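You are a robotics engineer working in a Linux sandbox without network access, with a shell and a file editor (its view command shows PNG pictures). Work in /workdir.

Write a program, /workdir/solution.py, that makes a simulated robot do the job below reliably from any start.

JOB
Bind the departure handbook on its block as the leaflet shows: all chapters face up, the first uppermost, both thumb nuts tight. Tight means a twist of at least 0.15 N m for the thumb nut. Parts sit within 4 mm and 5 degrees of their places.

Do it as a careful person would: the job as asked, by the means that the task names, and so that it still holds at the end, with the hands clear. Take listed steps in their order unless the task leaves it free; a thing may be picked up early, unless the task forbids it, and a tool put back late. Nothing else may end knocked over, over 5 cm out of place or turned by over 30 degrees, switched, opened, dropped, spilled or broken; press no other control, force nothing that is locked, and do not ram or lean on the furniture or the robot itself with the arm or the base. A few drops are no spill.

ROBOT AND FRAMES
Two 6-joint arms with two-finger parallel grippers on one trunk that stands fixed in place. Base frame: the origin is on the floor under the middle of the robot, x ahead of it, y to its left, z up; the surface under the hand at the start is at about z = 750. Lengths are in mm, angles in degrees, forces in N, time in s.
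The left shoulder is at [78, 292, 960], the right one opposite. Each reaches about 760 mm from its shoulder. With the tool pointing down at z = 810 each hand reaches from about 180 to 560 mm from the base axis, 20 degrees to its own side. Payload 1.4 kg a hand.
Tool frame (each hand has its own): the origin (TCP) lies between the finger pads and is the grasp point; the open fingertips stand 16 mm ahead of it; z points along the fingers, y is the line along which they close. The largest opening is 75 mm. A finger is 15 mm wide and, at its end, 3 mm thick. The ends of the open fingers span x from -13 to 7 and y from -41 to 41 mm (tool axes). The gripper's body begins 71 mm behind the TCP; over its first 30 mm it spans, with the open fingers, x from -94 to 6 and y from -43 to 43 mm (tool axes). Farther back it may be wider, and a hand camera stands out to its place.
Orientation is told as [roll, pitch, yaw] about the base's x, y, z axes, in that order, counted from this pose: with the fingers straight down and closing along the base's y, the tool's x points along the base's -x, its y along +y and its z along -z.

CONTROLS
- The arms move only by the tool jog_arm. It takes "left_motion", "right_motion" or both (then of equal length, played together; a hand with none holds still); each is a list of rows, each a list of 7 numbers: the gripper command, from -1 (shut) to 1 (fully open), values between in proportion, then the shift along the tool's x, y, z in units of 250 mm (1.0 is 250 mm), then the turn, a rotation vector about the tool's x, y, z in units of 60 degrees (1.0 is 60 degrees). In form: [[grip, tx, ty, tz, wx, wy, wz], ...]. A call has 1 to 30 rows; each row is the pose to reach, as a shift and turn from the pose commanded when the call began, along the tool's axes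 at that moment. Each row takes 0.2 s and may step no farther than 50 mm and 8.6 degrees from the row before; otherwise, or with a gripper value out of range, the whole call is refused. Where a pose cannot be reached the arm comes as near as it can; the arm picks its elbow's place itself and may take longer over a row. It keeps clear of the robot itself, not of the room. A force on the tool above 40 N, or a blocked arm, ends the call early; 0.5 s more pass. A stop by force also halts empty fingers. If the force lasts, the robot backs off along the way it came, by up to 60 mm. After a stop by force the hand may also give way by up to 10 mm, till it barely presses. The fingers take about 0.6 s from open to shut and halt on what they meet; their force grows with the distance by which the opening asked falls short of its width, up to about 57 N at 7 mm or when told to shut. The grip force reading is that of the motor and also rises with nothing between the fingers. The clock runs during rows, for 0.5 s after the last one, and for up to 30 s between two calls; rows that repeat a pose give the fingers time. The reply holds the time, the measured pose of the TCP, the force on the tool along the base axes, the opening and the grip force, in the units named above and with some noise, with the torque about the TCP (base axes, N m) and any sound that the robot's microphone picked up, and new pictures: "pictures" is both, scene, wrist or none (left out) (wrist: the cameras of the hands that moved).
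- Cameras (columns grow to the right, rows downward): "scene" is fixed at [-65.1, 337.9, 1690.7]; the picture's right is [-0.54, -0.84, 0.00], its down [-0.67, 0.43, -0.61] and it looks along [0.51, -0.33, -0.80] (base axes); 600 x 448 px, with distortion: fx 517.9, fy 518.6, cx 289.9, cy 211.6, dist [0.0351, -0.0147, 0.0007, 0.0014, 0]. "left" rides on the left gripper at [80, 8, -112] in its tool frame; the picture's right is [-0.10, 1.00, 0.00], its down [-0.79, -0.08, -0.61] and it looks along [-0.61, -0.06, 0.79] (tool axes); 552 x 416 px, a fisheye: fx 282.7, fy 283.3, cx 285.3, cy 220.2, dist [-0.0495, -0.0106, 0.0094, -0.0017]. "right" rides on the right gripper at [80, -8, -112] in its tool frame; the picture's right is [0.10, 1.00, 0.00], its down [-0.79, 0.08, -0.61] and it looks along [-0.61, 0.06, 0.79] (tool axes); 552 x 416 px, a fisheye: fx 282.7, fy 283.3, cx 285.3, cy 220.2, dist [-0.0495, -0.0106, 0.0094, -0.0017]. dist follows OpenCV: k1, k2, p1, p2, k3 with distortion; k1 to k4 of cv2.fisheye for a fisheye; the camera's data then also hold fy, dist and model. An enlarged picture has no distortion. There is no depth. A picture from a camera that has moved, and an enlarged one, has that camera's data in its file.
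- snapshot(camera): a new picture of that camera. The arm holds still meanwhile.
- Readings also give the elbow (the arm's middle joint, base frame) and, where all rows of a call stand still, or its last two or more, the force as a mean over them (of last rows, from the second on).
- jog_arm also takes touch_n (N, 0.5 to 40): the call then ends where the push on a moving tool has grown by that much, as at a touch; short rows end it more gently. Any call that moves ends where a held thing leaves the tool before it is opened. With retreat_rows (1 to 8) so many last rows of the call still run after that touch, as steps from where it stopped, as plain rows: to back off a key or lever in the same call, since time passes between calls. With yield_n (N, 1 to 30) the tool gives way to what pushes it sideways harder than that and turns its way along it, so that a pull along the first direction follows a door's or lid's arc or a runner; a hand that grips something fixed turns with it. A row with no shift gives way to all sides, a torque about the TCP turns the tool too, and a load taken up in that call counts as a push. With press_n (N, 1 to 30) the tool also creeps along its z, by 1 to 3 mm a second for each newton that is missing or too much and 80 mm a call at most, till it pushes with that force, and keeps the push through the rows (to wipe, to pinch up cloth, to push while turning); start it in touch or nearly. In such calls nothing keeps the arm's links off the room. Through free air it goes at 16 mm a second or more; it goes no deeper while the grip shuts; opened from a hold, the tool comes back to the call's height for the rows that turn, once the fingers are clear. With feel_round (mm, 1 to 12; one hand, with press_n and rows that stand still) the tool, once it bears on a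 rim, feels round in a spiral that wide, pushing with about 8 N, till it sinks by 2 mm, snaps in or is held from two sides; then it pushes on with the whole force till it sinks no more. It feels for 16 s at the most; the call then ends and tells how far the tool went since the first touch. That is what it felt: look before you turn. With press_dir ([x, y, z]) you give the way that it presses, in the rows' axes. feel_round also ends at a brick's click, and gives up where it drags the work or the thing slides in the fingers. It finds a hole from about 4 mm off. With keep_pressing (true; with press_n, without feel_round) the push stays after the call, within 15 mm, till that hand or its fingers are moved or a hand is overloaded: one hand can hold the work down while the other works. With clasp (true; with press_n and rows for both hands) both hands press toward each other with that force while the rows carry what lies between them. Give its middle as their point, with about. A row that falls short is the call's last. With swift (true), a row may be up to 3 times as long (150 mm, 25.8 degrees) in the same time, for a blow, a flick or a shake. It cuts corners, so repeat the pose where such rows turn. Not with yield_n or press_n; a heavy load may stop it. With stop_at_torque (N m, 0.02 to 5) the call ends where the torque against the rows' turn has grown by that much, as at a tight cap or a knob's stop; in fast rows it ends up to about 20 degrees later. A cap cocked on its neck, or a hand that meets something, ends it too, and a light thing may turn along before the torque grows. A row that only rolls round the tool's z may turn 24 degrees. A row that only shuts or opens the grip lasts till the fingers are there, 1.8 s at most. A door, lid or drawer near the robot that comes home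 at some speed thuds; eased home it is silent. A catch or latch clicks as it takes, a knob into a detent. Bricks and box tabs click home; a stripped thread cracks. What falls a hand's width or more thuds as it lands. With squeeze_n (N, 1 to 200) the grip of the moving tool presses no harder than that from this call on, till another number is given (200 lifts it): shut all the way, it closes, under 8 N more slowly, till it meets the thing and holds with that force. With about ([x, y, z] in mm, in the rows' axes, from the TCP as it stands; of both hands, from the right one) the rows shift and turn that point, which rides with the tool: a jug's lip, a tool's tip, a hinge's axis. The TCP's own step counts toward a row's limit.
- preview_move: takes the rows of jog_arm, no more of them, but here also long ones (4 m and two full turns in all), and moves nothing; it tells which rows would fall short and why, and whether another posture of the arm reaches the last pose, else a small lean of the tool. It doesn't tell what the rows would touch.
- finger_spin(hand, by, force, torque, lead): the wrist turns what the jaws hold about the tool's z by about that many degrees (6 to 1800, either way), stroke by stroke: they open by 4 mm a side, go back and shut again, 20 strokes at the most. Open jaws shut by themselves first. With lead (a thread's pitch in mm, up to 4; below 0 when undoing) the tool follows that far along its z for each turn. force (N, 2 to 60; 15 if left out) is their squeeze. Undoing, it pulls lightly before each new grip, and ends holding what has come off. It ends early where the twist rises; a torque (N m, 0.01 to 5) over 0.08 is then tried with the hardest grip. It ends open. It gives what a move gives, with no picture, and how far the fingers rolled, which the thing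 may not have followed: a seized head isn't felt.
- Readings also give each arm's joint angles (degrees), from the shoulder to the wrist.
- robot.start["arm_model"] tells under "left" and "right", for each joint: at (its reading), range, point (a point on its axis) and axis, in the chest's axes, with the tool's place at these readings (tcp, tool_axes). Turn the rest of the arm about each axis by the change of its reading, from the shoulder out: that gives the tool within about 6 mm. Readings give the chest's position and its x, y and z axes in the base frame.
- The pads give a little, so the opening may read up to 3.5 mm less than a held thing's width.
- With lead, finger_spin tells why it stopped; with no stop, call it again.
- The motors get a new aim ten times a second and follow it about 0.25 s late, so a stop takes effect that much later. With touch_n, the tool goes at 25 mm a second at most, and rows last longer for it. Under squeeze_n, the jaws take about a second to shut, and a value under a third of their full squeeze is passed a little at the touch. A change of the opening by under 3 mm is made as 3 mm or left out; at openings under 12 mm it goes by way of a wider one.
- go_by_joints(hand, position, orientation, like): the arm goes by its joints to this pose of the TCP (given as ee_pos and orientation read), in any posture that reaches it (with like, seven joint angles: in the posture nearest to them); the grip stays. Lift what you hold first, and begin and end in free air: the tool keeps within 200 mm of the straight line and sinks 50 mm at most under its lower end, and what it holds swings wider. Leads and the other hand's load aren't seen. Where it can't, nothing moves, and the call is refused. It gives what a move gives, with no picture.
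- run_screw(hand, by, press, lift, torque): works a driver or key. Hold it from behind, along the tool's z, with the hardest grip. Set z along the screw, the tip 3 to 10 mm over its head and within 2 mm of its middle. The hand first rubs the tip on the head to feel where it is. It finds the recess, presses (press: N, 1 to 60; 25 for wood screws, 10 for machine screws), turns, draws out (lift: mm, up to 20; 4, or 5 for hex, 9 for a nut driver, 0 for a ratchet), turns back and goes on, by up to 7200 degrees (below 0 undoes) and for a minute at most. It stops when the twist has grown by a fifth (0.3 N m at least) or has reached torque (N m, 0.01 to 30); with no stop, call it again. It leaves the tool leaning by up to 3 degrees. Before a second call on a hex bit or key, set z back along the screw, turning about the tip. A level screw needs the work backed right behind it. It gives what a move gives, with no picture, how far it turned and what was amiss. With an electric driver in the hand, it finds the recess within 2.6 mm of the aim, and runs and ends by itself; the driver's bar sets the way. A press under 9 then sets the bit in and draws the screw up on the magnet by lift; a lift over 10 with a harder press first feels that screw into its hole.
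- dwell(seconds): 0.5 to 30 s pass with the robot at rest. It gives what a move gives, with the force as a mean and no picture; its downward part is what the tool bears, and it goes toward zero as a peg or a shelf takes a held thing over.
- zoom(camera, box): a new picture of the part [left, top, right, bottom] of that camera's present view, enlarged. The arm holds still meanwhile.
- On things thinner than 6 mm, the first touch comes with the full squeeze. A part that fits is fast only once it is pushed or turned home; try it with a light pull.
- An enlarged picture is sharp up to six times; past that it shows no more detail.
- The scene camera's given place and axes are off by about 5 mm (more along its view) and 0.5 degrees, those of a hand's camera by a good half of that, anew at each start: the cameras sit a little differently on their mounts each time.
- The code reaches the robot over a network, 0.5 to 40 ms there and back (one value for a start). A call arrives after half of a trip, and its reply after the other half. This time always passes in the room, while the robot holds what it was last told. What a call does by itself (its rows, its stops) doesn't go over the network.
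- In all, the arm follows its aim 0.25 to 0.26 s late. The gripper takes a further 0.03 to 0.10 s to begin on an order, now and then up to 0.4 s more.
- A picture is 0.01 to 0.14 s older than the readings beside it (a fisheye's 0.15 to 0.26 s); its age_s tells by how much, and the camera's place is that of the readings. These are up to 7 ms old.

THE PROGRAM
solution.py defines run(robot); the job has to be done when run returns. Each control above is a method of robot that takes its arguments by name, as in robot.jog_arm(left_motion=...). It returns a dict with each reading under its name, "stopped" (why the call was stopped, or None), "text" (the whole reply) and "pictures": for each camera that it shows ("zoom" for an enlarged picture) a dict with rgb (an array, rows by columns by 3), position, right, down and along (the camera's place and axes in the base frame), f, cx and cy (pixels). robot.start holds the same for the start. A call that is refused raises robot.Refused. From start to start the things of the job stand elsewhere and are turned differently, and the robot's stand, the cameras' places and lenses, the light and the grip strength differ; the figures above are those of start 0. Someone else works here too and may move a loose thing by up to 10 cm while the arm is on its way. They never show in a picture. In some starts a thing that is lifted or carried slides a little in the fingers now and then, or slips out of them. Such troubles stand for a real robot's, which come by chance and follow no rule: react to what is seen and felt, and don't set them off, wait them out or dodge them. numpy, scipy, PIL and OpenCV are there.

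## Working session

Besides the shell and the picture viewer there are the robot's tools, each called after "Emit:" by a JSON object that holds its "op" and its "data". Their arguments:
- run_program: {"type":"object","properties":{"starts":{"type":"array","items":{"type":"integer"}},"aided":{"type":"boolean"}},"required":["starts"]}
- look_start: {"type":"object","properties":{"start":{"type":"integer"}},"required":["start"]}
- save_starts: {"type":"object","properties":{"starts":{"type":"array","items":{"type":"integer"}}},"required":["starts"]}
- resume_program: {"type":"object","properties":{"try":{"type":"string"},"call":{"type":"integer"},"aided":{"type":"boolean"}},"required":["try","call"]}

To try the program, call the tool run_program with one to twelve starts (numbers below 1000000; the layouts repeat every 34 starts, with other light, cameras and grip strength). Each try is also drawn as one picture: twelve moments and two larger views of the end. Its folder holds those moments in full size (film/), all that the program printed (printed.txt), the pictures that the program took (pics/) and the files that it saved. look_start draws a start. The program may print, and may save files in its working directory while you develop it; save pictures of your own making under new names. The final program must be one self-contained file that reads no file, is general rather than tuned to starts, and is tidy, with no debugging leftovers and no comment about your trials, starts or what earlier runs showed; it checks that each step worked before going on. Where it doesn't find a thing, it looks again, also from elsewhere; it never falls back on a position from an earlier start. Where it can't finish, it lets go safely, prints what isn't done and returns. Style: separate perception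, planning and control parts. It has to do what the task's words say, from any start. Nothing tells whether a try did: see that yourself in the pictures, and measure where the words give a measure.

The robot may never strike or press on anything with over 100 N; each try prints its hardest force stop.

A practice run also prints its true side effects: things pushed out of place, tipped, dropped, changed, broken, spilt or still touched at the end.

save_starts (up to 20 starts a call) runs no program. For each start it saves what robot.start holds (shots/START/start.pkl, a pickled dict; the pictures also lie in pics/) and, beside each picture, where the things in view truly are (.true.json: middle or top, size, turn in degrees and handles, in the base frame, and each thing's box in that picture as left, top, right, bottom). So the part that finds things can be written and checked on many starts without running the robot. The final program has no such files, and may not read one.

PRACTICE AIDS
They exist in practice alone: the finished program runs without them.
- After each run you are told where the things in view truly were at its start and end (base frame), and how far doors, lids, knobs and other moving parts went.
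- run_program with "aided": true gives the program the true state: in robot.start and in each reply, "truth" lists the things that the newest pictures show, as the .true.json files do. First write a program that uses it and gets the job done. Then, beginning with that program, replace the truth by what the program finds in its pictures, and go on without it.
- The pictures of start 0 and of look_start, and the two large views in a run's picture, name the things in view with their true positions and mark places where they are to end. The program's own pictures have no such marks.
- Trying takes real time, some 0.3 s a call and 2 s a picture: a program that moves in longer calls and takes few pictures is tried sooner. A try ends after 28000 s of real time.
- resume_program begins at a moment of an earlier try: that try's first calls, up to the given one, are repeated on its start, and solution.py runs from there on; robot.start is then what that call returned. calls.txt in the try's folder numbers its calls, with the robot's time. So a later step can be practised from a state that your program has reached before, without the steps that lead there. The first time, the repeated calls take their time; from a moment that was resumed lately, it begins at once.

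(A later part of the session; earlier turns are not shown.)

```bash
cd /workdir && sed -n '/===== put on the flight/,$p' runs/048_start160/log.txt | cut -c1-200 | head -80; cat src/34_stack.py
```

```text
===== put on the flight chapter 310.2 451
sorter [471. -291.9 914.9] [-0. 0. -10.1] 0.08 [-0.7 0.1 0.3] [1.2 0.2 -0. ] 0.21
sorter [471. -291.9 914.9] [-0. 0. -10.1] 0.03 [5.7 1. -31.9] [-3.8 0.3 -0.3] 0.69
rpre [1. -6.7 -3. ] [-0.1 -0.7 -0.2] 0.3
TROUBLE the flight chapter is not where it was seen
posts [-0.1 0.2 0.4] [0. 0. 0.] 1.4
posts [0.1 -0.1 -0.4] [-0. 0. 0.1] 1.38
lies [0. 0. 0.] [0. 0. 0.] 0.0
sorter [471. -291.9 914.9] [0. -0. -10.1] 0.25 [-0.8 0.1 0.9] [0. 0.1 -0. ] 0.18
sorter [471. -291.9 914.9] [0. -0. -10.1] 0.04 [-1.3 0.5 -31.7] [-3.6 0.8 -1.1] 0.62
rpre [0.4 -7. -3.6] [-0. -0.7 -0. ] 0.25
TROUBLE the flight chapter is not where it was seen
posts [-0.2 0.1 0.4] [0. -0. -0.1] 1.4
posts [0. 0.1 -0. ] [0. 0. 0.] 1.41
lies [0. 0. 0.] [0. 0. 0.] 0.0
sorter [471. -291.9 914.9] [-0. 0. -10.1] 0.26 [-0.7 0.1 1. ] [0.1 0.2 -0. ] 0.19
sorter [471. -291.9 914.9] [-0. 0. -10.1] 0.0 [-1.3 0.7 -32.7] [-4. 0.7 -1.3] 0.67
rpre [5.1 -11.5 0.3] [-0.4 -1.1 -0.9] 0.49
shut 0.0 [-1.7 1.2 -0.7]
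TROUBLE the fingers missed the flight chapter
posts [0.1 -0.1 -0.4] [-0. 0. 0.1] 1.38
posts [-0.2 0.1 0.4] [0. -0. -0.1] 1.4
lies [0. 0. 0.] [0. 0. 0.] 0.0
sorter [471. -291.9 914.9] [0. -0. -10.1] 0.27 [-0.4 0. 0.7] [-0.5 -0.1 -0. ] 0.18
sorter [471. -291.9 914.9] [0. -0. -10.1] 0.03 [4.3 1. -32.9] [-3.9 0.4 -0.3] 0.69
rpre [0.3 -7.2 -3.4] [0. -0.8 -0.4] 0.27
TROUBLE the flight chapter is not where it was seen
posts [0.1 0. -0. ] [0. 0. 0.] 1.4
posts [0.1 -0.1 -0.4] [-0. 0. 0.1] 1.37
lies [0. 0. 0.] [0. 0. 0.] 0.0
sorter [471. -291.9 914.9] [-0. 0. -10.1] 0.21 [-0.7 0.1 1.5] [-0.3 0.1 -0. ] 0.19
sorter [471. -291.9 914.9] [-0. 0. -10.1] 0.04 [-2.4 0.9 -33.3] [-3.8 1.1 -0.9] 0.63
rpre [4.9 -11.3 1.8] [-0.4 -1.1 -0.8] 0.47
trim [-1.6 -0.2 -4. 0.1 0.2 -0.2] [0. 0.38 0.19 0. 0.19 0. ] [0.04 0.01 0.69 -0.09 0.03 0.07]
shut 0.0 [0.8 -0.3 -0.4]
TROUBLE the fingers missed the flight chapter
class Guide:
    """Steers a held thing by the other hand's camera, to which the readings are tied by a bias."""

    def __init__(self, arm):
        self.arm, self.grasp = arm, Pose()
        self.shift, self.rotation, self.tied = np.zeros(3), np.zeros(3), False

    def tool_for(self, thing):
        tool = thing @ self.grasp
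        return Pose(tool.p + self.shift, self.arm.slant @ turn(*self.rotation) @ tool.R)

    def expected(self):
        reading = self.arm.reading
        return Pose(reading.p - self.shift, turn(*-self.rotation) @ reading.R) @ self.grasp.inv

    def saw(self, thing):
        """Learns from where the thing is seen; a big surprise means that it slid in the fingers."""
        surprise = thing.inv @ self.expected()
        if self.tied and (np.hypot(*surprise.p[:2]) > 25 or abs(surprise.yaw) > 8):
            self.grasp = Pose(surprise.p * (1, 1, 0), turn(0, 0, surprise.yaw)) @ self.grasp
        self.shift, self.rotation = (thing @ self.grasp).way_to(self.arm.reading)
        self.tied = True


def locate(eye, lookouts, find, name):
    """Looks for a thing that stands level, from one place after another.

    find(view) gives its pose, how well that is borne out, and whatever else is to be returned.
    """
    eye.arm.opening = Arm.WIDEST
    for target, height, pitch in lookouts:
        eye.arm.move(plan_view(eye, target, height * Z, turn(0, -pitch, 0) @ TOOL_DOWN))
        tag("locate") #DBG
        pose, support, *more = find(eye.look() if eye.calibrated else eye.calibrate())
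        dbg(name, ps(pose), support) #DBG
        if support > 0.55:
            return eye.arm.level(pose), *more
    raise Trouble(f"the {name} is not found")


class Stacker:
    """Threads the sheets onto the posts: the right hand carries, the left hand's camera guides."""

    BOOK_LOOKOUTS = [((x, y, 800), 300, 5)
                     for x, y in ((300, 270), (330, 120), (380, 340), (240, 190))]
    SORTER_LOOKOUTS = [((x, y, 900), 220, 10) for x, y in ((270, -250), (300, -130), (300, -400))]
    AIMS = np.c_[[(0.3, 0.0), (0.3, 0.6), (-0.4, 0.0), (1.0, 0.0), (0.3, -0.7)], np.zeros(5)]

    def __init__(self, watcher, eye):
        self.watcher, self.eye, self.arm = watcher, eye, eye.arm
        self.guide = Guide(self.arm)
        self.book = self.sorter = None
        self.stances = {}     # how the waiting sheets stand in the sorter
        self.tops = [None]    # the sheets that may lie uppermost on the book

    def survey(self):
        for arm in (self.watcher.arm, self.arm):
            if arm.pose.p[2] < 990:
                arm.move(Pose([*arm.pose.p[:2], 1000], turn(0, -10, 0) @ TOOL_DOWN))
        self.find_sorter(SHEETS)
        self.watch_book()

    def find_sorter(self, sheets):
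        find = partial(find_sorter, sheets=sheets, near=(460, -250))
        self.sorter, self.stances = locate(self.eye, self.SORTER_LOOKOUTS, find, "sorter")
        dbg("slots", [int(pose.p[1]) for pose in self.stances.values()]) #DBG

    def watch_book(self):
        """Finds the book and brings the left hand's camera over its posts."""
        eye, arm = self.watcher, self.watcher.arm
        find = partial(find_book, tops=self.tops, near=(460, 170))
        book = locate(eye, self.BOOK_LOOKOUTS, find, "book")[0]
        arm.move(plan_station(eye, book))
        arm.relax()
        tag("station") #DBG
        book, support = find_book(eye.look(), self.tops, book.p, (40, 40))
        dbg("book", ps(book), support) #DBG
        if support < 0.5:
            raise Trouble("the book is not where it was seen")
        self.book = arm.level(book)

    def sees_posts(self):
        if not self.book:
            return False
        tag("posts") #DBG
        book, score = find_posts(self.watcher.close_up(self.book @ TIPS, 16), self.book)
        note(book=book) #DBG
        dbg("posts", ps(self.book.inv @ book), score) #DBG
        if score > 0.55:
            self.book = book
        return score > 0.55

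    def see_standing(self, sheet):
        """Measures the sorter anew. Returns how the waiting sheets stand in it."""
        stances = self.stances
        for aside in (-8, -70, 50):
            lookout = plan_slot_view(self.eye, self.sorter, stances[sheet], aside)
            self.arm.move(lookout, step=35, swing=7)
            tag("rlook") #DBG
            view = self.eye.look()
            sorter, support = fit_edges(view, sorter_model(stances), self.sorter, (16, 10, 6, 3),
                                        (8, 8, 5, 1, 1.5, 2))
            sorter = sorter if support > 0.5 else self.sorter
            stance, own_support = find_stance(view, sheet, sorter, stances)
            note(S=sorter, k=SHEETS.index(sheet), stance=stance) #DBG
            dbg("sorter", ps(sorter), support, ps(stances[sheet].inv @ stance), own_support) #DBG
            if own_support > 0.45:
                self.sorter = self.arm.level(sorter)
                return {**stances, sheet: stance}
        self.sorter = None
        raise Trouble(f"the {sheet.name} is not seen in the sorter")

    def take_sheet(self, sheet):
        arm, waiting = self.arm, SHEETS[SHEETS.index(sheet):]
        if not self.sorter:
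            self.find_sorter(waiting)
        self.stances = {other: self.stances[other] for other in waiting}
        grasp = plan_sheet_grasp(arm, sheet, self.book, self.sorter, self.stances)
        self.guide.grasp = grasp
        arm.opening = 20
        stances = self.see_standing(sheet)
        above = self.sorter @ stances[sheet] @ grasp.shifted(-52 * Y)
        arm.move(above)
        arm.settle(above, tries=2)
        tag("rpre") #DBG
        sorter, support = fit_edges(self.eye.look(), sorter_model(stances), self.sorter,
                                    (16, 10, 6, 3), (3, 4, 3, 0.5, 0.7, 1))
        note(S=sorter, k=SHEETS.index(sheet), stance=stances[sheet]) #DBG
        dbg("rpre", ps(self.sorter.inv @ sorter), support) #DBG
        if support < 0.3:
            raise Trouble(f"the {sheet.name} is not where it was seen")
        hold = sorter @ stances[sheet] @ grasp
        arm.move(hold, step=12)
        arm.trim(hold, np.zeros(3), (3, 1.5, 3, 1, 1.5, 1), 3)
        arm.set_opening(0)
        dbg("shut", arm.width, arm.force) #DBG
        if not 1.5 < arm.width < 5:
            arm.set_opening(20)
            raise Trouble(f"the fingers missed the {sheet.name}")
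        arm.load = (SHEET_WEIGHT, grasp.inv.p)
        arm.move((sorter @ self.stances[sheet] @ grasp).shifted(180 * Z), step=16)

    def see_held(self, sheet):
        """The middle between the held sheet's holes, on its lower face, relative to the tips."""
        seen, support = find_face(self.watcher.look(), sheet, self.guide.expected())
        note(S=seen, k=SHEETS.index(sheet), book=self.book, q=self.arm.q, grasp=self.guide.grasp) #DBG
        if support < 0.6:
            raise Trouble(f"the {sheet.name} is not seen in the hand")
        self.guide.saw(seen)
        holes = (self.book.inv @ seen @ Pose([0, 62, -sheet.thickness / 2])).shifted(-TIPS.mean(0))
        dbg(TAG[0], self.arm.reply["time_s"], ps(holes), support, "bias", self.guide.shift.round(1), self.guide.rotation.round(1)) #DBG
        return holes

    def tool_over_posts(self, sheet, height, shift=(0, 0, 0)):
        """The tool's pose for a sheet over the posts, steep enough to leave the wrist room."""
        for pitch in np.arange(8, 16, 0.5):
            pose = sheet_over_posts(self.book, sheet, height, pitch)
            tool = self.guide.tool_for(pose.shifted(shift))
            if (self.arm.solve(tool, SIDEWAYS)[0] - self.arm.chain.low)[WRIST] > 5.5:
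                break
        return tool

    def carry_to_posts(self, sheet):
        stages = ((150, -130), (90, -45), (38 if self.guide.tied else 55, -24))
        way = [self.tool_over_posts(sheet, height, y * Y) for height, y in stages]
        self.arm.move(*way, step=15, swing=4)
        tag("hover") #DBG
        self.see_held(sheet)
        if not self.sees_posts():
            raise Trouble("the posts are not where they were seen")

    def dip(self, sheet, change):
        """Dips an aligned sheet, and eases it on if it binds. Returns its height over the tips."""
        arm = self.arm
        arm.follow(np.linspace(arm.q, arm.q - change, 8)[1:], learn=False)
        tag("down") #DBG
        height = self.see_held(sheet).p[2]
        if -3 <= height < -1.2:
            arm.move(self.tool_over_posts(sheet, -10), step=4, learn=False)
            tag("ease") #DBG
            height = self.see_held(sheet).p[2]
        return height

    def thread(self, sheet):
        """Aligns the holes over the tips and dips the sheet by the wrist till it sinks on."""
        arm, point = self.arm, self.guide.grasp.inv @ HOLES.mean(0)
        rate = arm.jacobian(point)[:3, WRIST]
        slope, wrist = rate / rate[2] * (1, 1, 0), np.eye(6)[WRIST] / rate[2]
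        aims = itertools.cycle(self.AIMS)
        aim = next(aims)
        arm.move(self.tool_over_posts(sheet, 18), self.tool_over_posts(sheet, 6, aim + 7.5 * slope),
                 step=6, swing=2)
        for attempt in range(24):
            tag("align") #DBG
            holes = self.see_held(sheet)
            landing = holes @ (HOLES * X) - HOLES * X - (holes.p[2] + 1.5) * slope - aim
            miss = np.linalg.norm(landing[:, :2], axis=1).max()
            dbg('   miss', landing[:, :2].ravel().round(1)) #DBG
            goal = self.tool_over_posts(sheet, 5, aim + 6.5 * slope)
            if miss > 10:
                arm.move(goal.shifted(3 * Z), step=5, swing=2)
            elif not 1.5 - 0.2 * attempt < holes.p[2] < 10 or miss > 1.0 + 0.03 * attempt:
                arm.trim(goal, point, (0.45, 0.45, 2, 2, 1.2, 0.5), 1)
            else:
                height = self.dip(sheet, (holes.p[2] + 13) * wrist)
                if height < -3:
                    return height
                arm.nudge((5 - height) * wrist)
                aim = next(aims)
        raise Trouble(f"the {sheet.name} does not go onto the posts")

    def release(self):
        arm = self.arm
        arm.set_opening(16)
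        arm.move(*way_out(arm.pose, self.book), step=8, swing=3)
        arm.move(plan_rise(arm), step=35)

    def put_on(self, sheet):
        if not self.arm.holding:
            self.take_sheet(sheet)
        self.tops = [self.tops[0], sheet]
        self.carry_to_posts(sheet)
        height = min(release_height(sheet), self.thread(sheet) - 1)
        self.arm.move(self.tool_over_posts(sheet, height), step=4, learn=False)
        self.release()

    def lies_in_place(self, sheet):
        tag("check") #DBG
        view = self.watcher.look()
        if self.sees_posts():
            place = self.book @ place_of(sheet)
            seen, support = fit_edges(view, face_model(sheet), place, (8, 5, 3, 3),
                                      (4, 4, 1.5, 0.5, 0.5, 2))
            dbg("lies", ps(place.inv @ seen), support) #DBG
            if support > 0.55 and seen.sits_at(place):
                self.tops = [sheet]
        return self.tops == [sheet]

    def recover(self):
        """Lifts the right hand clear and makes sure of the book's place."""
        if not self.arm.holding:
            self.arm.set_opening(20)
        self.arm.move(plan_rise(self.arm), step=12)
        self.watcher.look()
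        if self.book and not self.sees_posts():
            self.watch_book()

    def finish(self):
        """Parks the right hand; a sheet that it still holds is laid on the book first."""
        if self.arm.holding:
            self.arm.move(*(self.tool_over_posts(FRONT, z, -20 * Y) for z in (30, -8)), step=8)
            self.release()
        self.arm.opening = Arm.WIDEST
        self.arm.move(plan_rise(self.arm), plan_rest(self.arm), step=35, swing=7)
```

```bash
cd /workdir && for d in runs/048*; do echo -n "$d "; grep -E '^stroke [0-9]' $d/log.txt | awk '{s[$3]+=$2} END{print s[0], s[1]}'; done; grep -E '^hard|^tighten|^TROUBLE|^shut|REPLY' runs/048_start169/log.txt | awk '/^hard 1/{n++} n==1' | cut -c1-150 | head -14;  grep -E '^hard|^tighten|^TROUBLE|^shut|REPLY' runs/048_start169/log.txt | awk '/^hard 1/{n++} n==2' | cut -c1-150 | head -17; grep -E '^stroke [0-9]' runs/048_start169/log.txt | cut -c1-170 | tail -12; grep -h REPLY runs/048*/log.txt | cut -d' ' -f3- | sort | uniq -c | sort -rn | head
```

```text
runs/048_start140 1962 1760
runs/048_start141 1934 1962
runs/048_start142 1962 1760
runs/048_start145 1944 1962
runs/048_start150 1953 1971
runs/048_start154 1971 1952
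runs/048_start155 1944 1971
runs/048_start160  
runs/048_start162 1953 1759
runs/048_start167 1971 1951
runs/048_start168 1953 1760
runs/048_start169 1971 1775
hard 1 51.3 0.07
tighten 0.05 -15.0 103.15 23.2 [0. 2. -1.5 1.7 0.9 -1.1] [-0.2 -0.6 6. ]
tighten -0.01 -23.0 95.01 23.2 [-0. 1.9 -1.2 1.6 -0.1 -0.8] [-0.3 -0.8 5.9]
tighten 0.02 -30.0 87.75 23.2 [0.1 2.1 -1.7 1.8 0.3 -1.2] [-0.5 -1. 5.8]
tighten 0.02 -37.0 80.2 23.2 [0.1 2.1 -1.7 1.9 0.1 -1.2] [-0.5 -1.1 5.7]
tighten 0.02 -44.0 73.24 23.2 [0.2 1.8 -1.2 1.4 0.3 -1.8] [-0.3 -1.4 5.7]
tighten 0.05 -51.0 65.73 23.2 [0.3 -1.2 -0.3 -0.3 -0. -1.8] [1.4 -1.9 7.4]
tighten 0.07 -58.0 58.47 23.4 [0.5 1.4 -0.4 1.2 0.2 -1.9] [0.3 -1.4 5.7]
tighten 0.21 -65.0 52.42 23.6 [0.5 -2. 0.6 -1.4 0.8 -3.1] [1.5 -0.8 7.4]
tighten 0.42 -72.0 45.97 23.6 [0.6 -1.3 0.6 -1. 0. -3.9] [1.5 -1.3 7.3]
tighten 0.56 -79.0 39.51 23.6 [0.7 -1.1 0.3 -0.7 0.8 -4.7] [1.5 -0.8 7.3]
tighten 0.09 -90.0 29.85 23.6 [0.5 1.4 -0.3 1.5 0.6 -2.2] [0.7 -0.9 6. ]
shut 23.8 [-0.8 0.7 1.2] [-0.3 0.2 -0.2]
hard 0 50.9 0.07
hard 1 51.2 0.07
tighten 0.01 -94.0 103.27 23.6 [-0.5 1.5 -1.1 -0.9 -1.1 -1.2] [-0.2 -0.1 6.7]
tighten 0.03 -101.0 95.63 23.6 [-0.3 2.3 -1.9 1.7 -1. -1.3] [-1.5 0.3 6.1]
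tighten 0.07 -109.0 87.68 23.6 [-0.1 2.3 -2. 1.9 -1. -1.1] [-1. 0.4 6.1]
tighten -0.01 -117.0 80.12 23.6 [0. 2.6 -2.6 2.1 -0.9 -1.1] [-2.1 -0.3 5.5]
tighten 0.04 -125.0 72.55 23.6 [0.1 2. -1.5 1.3 -0.7 -1.1] [-2.2 0.5 5.5]
tighten 0.05 -133.0 65.62 23.6 [0.2 -0.8 -1.1 -0.2 -1. -1.6] [-1.6 -0.4 7.3]
tighten 0.02 -141.0 57.64 23.6 [0.2 1.8 -1.2 1.2 -1.1 -1. ] [-2.6 0.2 5.3]
tighten 0.06 -150.0 50.48 23.6 [0.3 1.5 -1.3 -0.6 -1.1 -1.1] [-1.9 -0.3 5.5]
tighten 0.05 -158.0 43.0 23.6 [0.3 0.4 -1.1 -0.7 -1. -0.9] [-1.6 0.1 6. ]
tighten 0.04 -167.0 35.79 23.8 [0.3 -1.1 -0.7 -0. -1. -0.9] [-1.1 0.4 7. ]
tighten 0.07 -175.0 28.88 23.6 [0.3 2.2 -1.9 2.1 -1.1 -1.1] [-2.1 0.1 5.3]
tighten 0.03 177.0 21.67 23.6 [0.3 2. -1.5 1.9 -0.6 -1. ] [-2. 0.3 5.3]
tighten 0.03 169.0 14.67 23.6 [0.4 0.3 -1.2 1.3 -0.2 -1.1] [-1.2 0.6 6.2]
tighten 0.01 161.0 7.63 23.2 [0.4 2.1 -1.7 2.2 -0. -1.1] [-1.2 0.6 5.4]
tighten 0.03 154.0 0.6 23.2 [0.5 2.2 -1.9 2.4 0.2 -1.1] [-1.2 0.6 5.4]
shut 23.6 [1.2 0.8 -1.1] [-0. 0.1 0.3]
stroke 219 0 24.2 [5.56 1.04 9.88] 1.27 [-0.15 -0.16 0.15] 915 [([467.0, 180.0, 855.0], -170.0, 0)]
stroke 61 1 24.4 [3.4 4.37 13.46] 3.17 [0.17 0.41 0.08] 1047 [([467.0, 180.0, 855.0], -170.0, 0), ([547.0, 180.0, 860.0], -90.0, 0)]
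stroke 53 1 24.4 [-0.99 1.45 7.49] 1.54 [0.07 0.32 0.1 ] 1067 [([468.0, 180.0, 855.0], -170.0, 0), ([548.0, 180.0, 860.0], -132.0, 0)]
stroke 53 1 24.2 [-1.02 2.53 5.29] 1.52 [-0.04 0.09 0.09] 1098 [([467.0, 180.0, 855.0], -170.0, 0), ([547.0, 180.0, 860.0], -180.0, 0)]
stroke 61 1 24.0 [2.84 5.81 10.21] 2.65 [0.19 0.29 0.1 ] 1121 [([467.0, 180.0, 855.0], -170.0, 0), ([547.0, 180.0, 859.0], 124.0, 0)]
stroke 221 1 23.6 [5.94 0.57 9.85] 1.52 [-0.23 -0.19 0.1 ] 1157 [([467.0, 180.0, 855.0], -170.0, 0), ([547.0, 180.0, 859.0], -105.0, 0)]
stroke 221 1 23.6 [5.34 0.51 10.74] 1.61 [-0.18 -0.06 0.12] 1182 [([467.0, 180.0, 855.0], -170.0, 0), ([547.0, 180.0, 859.0], 32.0, 0)]
stroke 221 1 23.8 [5.91 1.2 11.22] 1.4 [-0.17 -0.1 0.08] 1207 [([467.0, 180.0, 855.0], -170.0, 0), ([547.0, 180.0, 858.0], 168.0, 0)]
stroke 221 1 23.6 [4.49 -0.51 8.34] 1.32 [-0.26 -0.29 0.08] 1234 [([467.0, 180.0, 855.0], -170.0, 0), ([547.0, 180.0, 858.0], -56.0, 0)]
stroke 221 1 23.6 [5.11 0.93 9.79] 1.41 [-0.25 -0.22 0.08] 1260 [([467.0, 180.0, 855.0], -170.0, 0), ([547.0, 180.0, 857.0], 76.0, 0)]
stroke 221 1 23.6 [6.37 2.86 11.66] 1.59 [-0.07 0.19 0.1 ] 1288 [([467.0, 180.0, 855.0], -170.0, 0), ([547.0, 180.0, 857.0], -144.0, 0)]
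stroke 221 1 23.8 [6.84 1.86 9.89] 1.6 [-0.25 -0.26 0.08] 1326 [([467.0, 180.0, 855.0], -170.0, 0), ([547.0, 180.0, 856.0], -12.0, 0)]
      5 stopped in row 7 (left hand): the held thing left the tool; the commanded pose is now the measured one
      3 stopped in row 6 (right hand): the held thing left the tool; the commanded pose is now the measured one
      1 stopped in row 8 (left hand): the held thing left the tool; the commanded pose is now the measured one
      1 stopped in row 6 (left hand): the held thing left the tool; the commanded pose is now the measured one
```

```bash
cd /workdir && cat src/12_things.py
```

```text
# ======================================================================================
# Perception: the things of the job
# ======================================================================================

TABLE = 750.0

# The sheets in the leaflet's order, from the bottom up, with the place of the tab along the
# fore-edge. A sheet's frame lies in its middle: x runs up the page, y to the spine and z out of
# its face.
Sheet = collections.namedtuple("Sheet", "name colour thickness tab")
SHEETS = [
    Sheet("daily life chapter", "pink", 4.0, -87),
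    Sheet("enrolment chapter", "purple", 4.0, -58),
    Sheet("insurance chapter", "teal", 4.0, -29),
    Sheet("bank chapter", "green", 4.0, 0),
    Sheet("housing chapter", "yellow", 4.0, 29),
    Sheet("flight chapter", "orange", 4.0, 58),
    Sheet("visa chapter", "red", 4.0, 87),
    Sheet("front cover", "navy", 3.0, None),
]
FRONT = SHEETS[-1]
STACK = sum(sheet.thickness for sheet in SHEETS)
HALF_LENGTH, HALF_WIDTH = 105.0, 74.0
HOLES = np.array([[-40.0, 62.0, 0.0], [40.0, 62.0, 0.0]])
HOLE_RADIUS = 3.5
SHEET_WEIGHT = 1.1
PAGE_CORNER = (29.0, 51.0)    # where the white page meets the coloured header and spine band

# The book's frame lies in the middle of the back cover's upper face, with a sheet's axes.
BOOK_LEVEL = 813.0
POST_HEIGHT, POST_RADIUS = 46.0, 2.5
TIPS = HOLES + POST_HEIGHT * Z

# The sorter's frame lies in the middle of the standing sheets' upper edges, with x along them.
SORTER_LEVEL, WALL_HEIGHT = 904.0, 51.0
SLOTS = np.arange(-105, 106, 30)


def tipped(stance, shift, lean):
    """The pose of a sheet that stood upright in the sorter, with its foot shifted, and leaning."""
    foot = stance.p - HALF_WIDTH * Z
    return Pose(foot + shift, turn(lean, 0, 0)) @ stance.shifted(-foot)


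def place_of(sheet):
    """Where a sheet belongs, in the book's frame."""
    below = sum(other.thickness for other in SHEETS[:SHEETS.index(sheet)])
    return Pose((below + sheet.thickness / 2) * Z)


def sheet_boxes(sheet):
    half = np.array([HALF_LENGTH, HALF_WIDTH, sheet.thickness / 2])
    boxes = [np.array([-half, half])]
    if sheet.tab is not None:
        boxes.append(np.array([[sheet.tab - 13, -85, -1.5], [sheet.tab + 13, -HALF_WIDTH, 1.5]]))
    return boxes


def sorter_boxes(stances):
    """The sorter's walls, its base and the sheets in it, as (frame, low, high)."""
    sheets = [(pose, low + 0.3, high - 0.3) for sheet, pose in stances.items()
              for low, high in sheet_boxes(sheet)]
    return sheets + [(Pose(), (-82, -125, -160), (82, 125, WALL_HEIGHT - 2 * HALF_WIDTH)),
                     (Pose(), (-115, -125, -160), (115, 125, -146))]


def outline_model(sheet, eye):
    edges = Edges()
    for low, high in sheet_boxes(sheet):
        edges.outline(low, high, eye, sheet.colour)
    return edges


def sorter_model(stances):
    """The outlines of the sheets that stand in the sorter."""
    solids = [Solid(frame @ box_corners(*box)) for frame, *box in sorter_boxes(stances)]

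    def model(eye):
        edges = Edges()
        edges.solids = solids
        for sheet, pose in stances.items():
            edges.include(outline_model(sheet, pose.inv @ eye), pose)
        return edges

    return model


def edge_pattern(sheet, y=0.0):
    """The upper edge of a standing sheet."""
    edge = patch((-100, y), (100, y))
    beside = np.vstack([edge + 9 * Y, edge - 9 * Y, edge[:8] - 38 * X, edge[-8:] + 38 * X])
    return [(edge, sheet.colour, 1.0), (beside, sheet.colour, -0.7)]


def read_slots(view, sheets, row):
    """Tells by their colours how sheets stand in the slots of a row that is roughly known.

    Returns their poses in the sorter's frame, and how much is seen of the one that is least seen.
    """
    ys = np.arange(-180, 181)
    shares = [[view.share(row @ patch((-100, y), (100, y)), sheet.colour) for y in ys]
              for sheet in sheets]
    shares, options = cv2.dilate(np.array(shares), np.ones((1, 15))), []
    for middle in sorted(range(-74, 75, 2), key=abs):
        table = shares[:, middle + SLOTS - ys[0]]
        pairs = linear_sum_assignment(table, maximize=True)
        options.append(((SLOTS[pairs[1]], table[pairs].min()), table[pairs].sum()))
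    slots, least = best_of(options)[0]
    stances = [Pose([0, y, -HALF_WIDTH], turn(-90, 0, 0)) for y in slots]
    return dict(zip(sheets, stances)), least


def find_sorter(view, sheets, near, extent=(260, 300)):
    """The sorter's pose, how well it is borne out, and how these sheets stand in it."""
    search = partial(search_plane, view, frame=Pose([*near, SORTER_LEVEL]), extent=extent,
                     yaws=range(-36, 37, 3))
    edges = [search(edge_pattern(sheet))[0][0] for sheet in sheets]
    *middle, yaw = np.median([(*edge.p, edge.yaw) for edge in edges], axis=0)
    stances, least = read_slots(view, sheets, Pose(middle, turn(0, 0, yaw)))
    pattern = [part for sheet in sheets for part in edge_pattern(sheet, stances[sheet].p[1])]
    model, spread = sorter_model(stances), (20, 15, 12, 3, 3, 4)
    sorter, support = best_of(fit_edges(view, model, guess, (24, 16, 10, 6, 3), spread)
                              for guess, _ in search(pattern, count=3))
    return sorter, support * (least > 0.25), stances


def find_stance(view, sheet, sorter, stances):
    """How a sheet stands in its slot or, after a fall, leans on the slot's walls or beside them."""
    def fit(guess, spread):
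        model = partial(outline_model, sheet)
        return fit_edges(view, model, sorter @ guess, (24, 16, 10, 6, 3), spread)

    others = {other: pose for other, pose in stances.items() if other is not sheet}
    view = view.behind((sorter @ frame, *box) for frame, *box in sorter_boxes(others))
    upright = stances[sheet]
    seen, support = fit(upright, (2, 1, 2, 1.5, 1, 0.3))
    if support < 0.7:
        guesses = [tipped(upright, WALL_HEIGHT * Z, lean) for lean in range(-54, 55, 12)]
        guesses += [tipped(upright, y * Y, lean) for y in (-15, 15) for lean in (-8, 8)]
        fallen = best_of(fit(guess, (10, 4, 6, 6, 4, 2)) for guess in guesses)
        if fallen[1] > max(0.55, support + 0.15):
            seen, support = fallen
    return sorter.inv @ seen, support


def cover_model(eye):
    """The back cover with the dark gap around it."""
    edges, corner = Edges(), np.array([HALF_LENGTH + 0.7, HALF_WIDTH + 0.7, 0.01])
    edges.outline(-corner, corner, eye, "navy")
    return edges


def find_book(view, tops, near, extent=(260, 300)):
    """The book on its block, by one of the sheets that may lie on top; None is the back cover."""
    findings = []
    for top in tops:
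        model, place = (face_model(top), place_of(top)) if top else (cover_model, Pose())
        pattern, frame = face_pattern(top or FRONT), Pose([*near[:2], BOOK_LEVEL]) @ place
        guess, _ = search_plane(view, pattern, frame, extent, range(-40, 41, 5))[0]
        seen, support = fit_edges(view, model, guess, (24, 14, 8, 4, 3), (15, 15, 12, 3, 3, 4))
        findings.append((seen @ place.inv, support))
    return best_of(findings)


def face_pattern(sheet):
    around = patch((-119, -88), (119, 88), 3)
    x, y = around[:, 0], around[:, 1]
    inside = (np.abs(x) < HALF_LENGTH) & (np.abs(y) < HALF_WIDTH)
    if sheet.tab is None:
        return [(around[inside], sheet.colour, 1.0), (around[~inside], sheet.colour, -0.7)]
    header, band = x > PAGE_CORNER[0], y > PAGE_CORNER[1]
    parts = [(inside & header, 1.0), (inside & band, 0.7), (inside & ~header & ~band, -0.7),
             (~inside, -1.0)]
    return [(around[part], sheet.colour, weight) for part, weight in parts]


def face_model(sheet):
    """The edges of a sheet that lies face up: outline, page and holes."""
    half, colour = sheet.thickness / 2, sheet.colour

    def model(eye):
        edges = Edges()
        edges.outline(*sheet_boxes(sheet)[0], eye, colour, 4.0)
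        if sheet.tab is not None:
            edges.keep((edges.rows[:, 0, :2] > np.add(PAGE_CORNER, 1.5)).any(1))
            corner = (*PAGE_CORNER, half)
            edges.line(corner, (-HALF_LENGTH, PAGE_CORNER[1], half), Y, colour)
            edges.line(corner, (PAGE_CORNER[0], -HALF_WIDTH, half), X, colour)
        for hole in HOLES:
            near = np.degrees(np.arctan2(*(eye - hole)[1::-1]))
            edges.arc(hole + half * Z, HOLE_RADIUS, near + np.arange(-80, 81, 20), 1, colour)
        return edges

    return model


def find_face(view, sheet, guess):
    """A sheet that is held face up, near a guessed pose or, failing that, farther around it."""
    model, pattern, spread = face_model(sheet), face_pattern(sheet), (10, 10, 10, 4, 4, 3)
    found = fit_edges(view, model, guess, (12, 7, 4, 3), spread)
    for extent, yaws, levels in ((30, range(-12, 13, 3), range(-18, 19, 9)),
                                 (80, range(-30, 31, 3), range(-50, 31, 10))):
        if found[1] > 0.8:
            break
        places = [search_plane(view, pattern, guess.shifted(level * Z), (extent, extent), yaws)[0]
                  for level in levels]
        places.sort(key=lambda place: -place[1])
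        found = best_of([found] + [fit_edges(view, model, place, (18, 12, 7, 4, 3), spread)
                                   for place, _ in places[:3]])
    return found


def find_tip(view, frame, tip, extent=4.0):
    """Where the tip of a post is that is expected near a point of a level frame."""
    shifts = patch((-extent, -extent), (extent, extent), 0.15)
    away = unit((tip - frame.inv @ view.pose.p) * (1, 1, 0))
    normals = np.array([turn(0, 0, a) @ away for a in [*range(-90, 91, 10)] + [-90, 90] * 7])
    axis = tip - np.outer(np.r_[[1] * 19, np.repeat(np.arange(2.0, 9), 2)], Z)
    inside, outside = (view.colours(frame @ (shifts[:, None] + axis + radius * normals))
                       for radius in (POST_RADIUS - 0.3, POST_RADIUS + 0.45))
    change = np.linalg.norm(inside - outside, axis=2)
    greyer = tone(outside)[1] - tone(inside)[1]
    score = (change / (change + 25) + greyer).mean(1)
    return tip + shifts[score.argmax()], score.max()


def find_posts(view, book, by_span=True):
    """The book's pose by the two tips, seen close up; their span may give the distance."""
    tips, scores = zip(*(find_tip(view, book, tip) for tip in TIPS))
    span, middle = tips[1] - tips[0], np.mean(tips, 0)
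    farther = np.ptp(TIPS[:, 0]) / np.linalg.norm(span) - 1
    if by_span:
        middle += farther * (middle - book.inv @ view.pose.p)
    seen = Pose(middle, turn_onto(X, span)) @ Pose(-TIPS.mean(0))
    return book @ seen, min(scores) * (abs(farther) < 0.035)


# The outline of a finger as its camera sees it, from its inner face (tool axes).
FINGER = np.array([[-41.7, 1.7, -25], [-7.1, 0, 14.3], [5.9, 0, 14.3], [5.9, 2.7, 14.3],
                   [5.8, 7.5, -12.3], [5.6, 19.2, -40]])


def find_fingers(view, tool, width):
    edges = Edges()
    for side in (-1, 1):
        corners = (FINGER + Y * width / 2) * [1, side, 1]
        inwards = [side * Y, side * Y, -Z, -side * Y, -side * Y]
        for a, b, inward in zip(corners, corners[1:], inwards):
            edges.line(a, b, inward, "black", 2.0 if inward[1] else 0.8)
    return fit_edges(view, lambda eye: edges, tool, (16, 10, 6, 4), (3, 3, 3, 0.3, 0.3, 0.3))


def white_balance(view):
    """The gains that make the table's top grey."""
    points = patch((220, -500), (620, 560), 10, TABLE)
    rgb = view.at(view.project(points[view.sees(points)]))
    plain = rgb[(np.ptp(rgb, axis=1) < 0.3 * rgb.max(1)) & (rgb.mean(1) > 80)]
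    return plain.mean() / np.median(plain, axis=0) if len(plain) > 50 else np.ones(3)


class Camera:
    """A hand's camera, with its colour cast and its true place on the gripper."""

    def __init__(self, robot, arm):
        self.robot, self.arm = robot, arm
        self.mount, self.balance, self.calibrated = Pose(), np.ones(3), False
        self.picture = robot.start["pictures"][arm.hand]
        self.place = arm.pose.inv @ self._view(self.picture).pose
        self.last = self._view(self.picture)

    def _view(self, picture):
        correction = self.arm.pose @ self.mount @ self.arm.reading.inv
        return View(picture, correction, self.balance, self.arm.solids())

    def look(self):
        self.picture = self.robot.snapshot(camera=self.arm.hand)["pictures"][self.arm.hand]
        self.last = self._view(self.picture)
        keep(self.last) #DBG
        return self.last

    def close_up(self, points, margin=12):
        """An enlarged picture around points of the last view."""
        pixels = self.last.project(points)
        size = np.array(self.last.rgb.shape[1::-1])
        low = np.clip(pixels.min(0) - margin, 0, size - 2 * margin)
        high = np.clip(pixels.max(0) + margin, 2 * margin, size)
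        reply = self.robot.zoom(camera=self.arm.hand, box=[int(v) for v in (*low, *high)])
        keep(self._view(reply["pictures"]["zoom"])) #DBG
        return self._view(reply["pictures"]["zoom"])

    def calibrate(self):
        """Takes the colour cast from the table and the mount's error from the open fingers."""
        self.balance = self.balance * white_balance(self.look())
        view = self._view(self.picture)
        view.solids = []
        seen, support = find_fingers(view, self.arm.pose, self.arm.width)
        if support > 0.6:
            self.mount, self.calibrated = seen.inv @ self.arm.pose @ self.mount, True
        dbg("calibrate", self.arm.hand, self.balance, ps(self.mount), support) #DBG
        self.last = self._view(self.picture)
        return self.last
```

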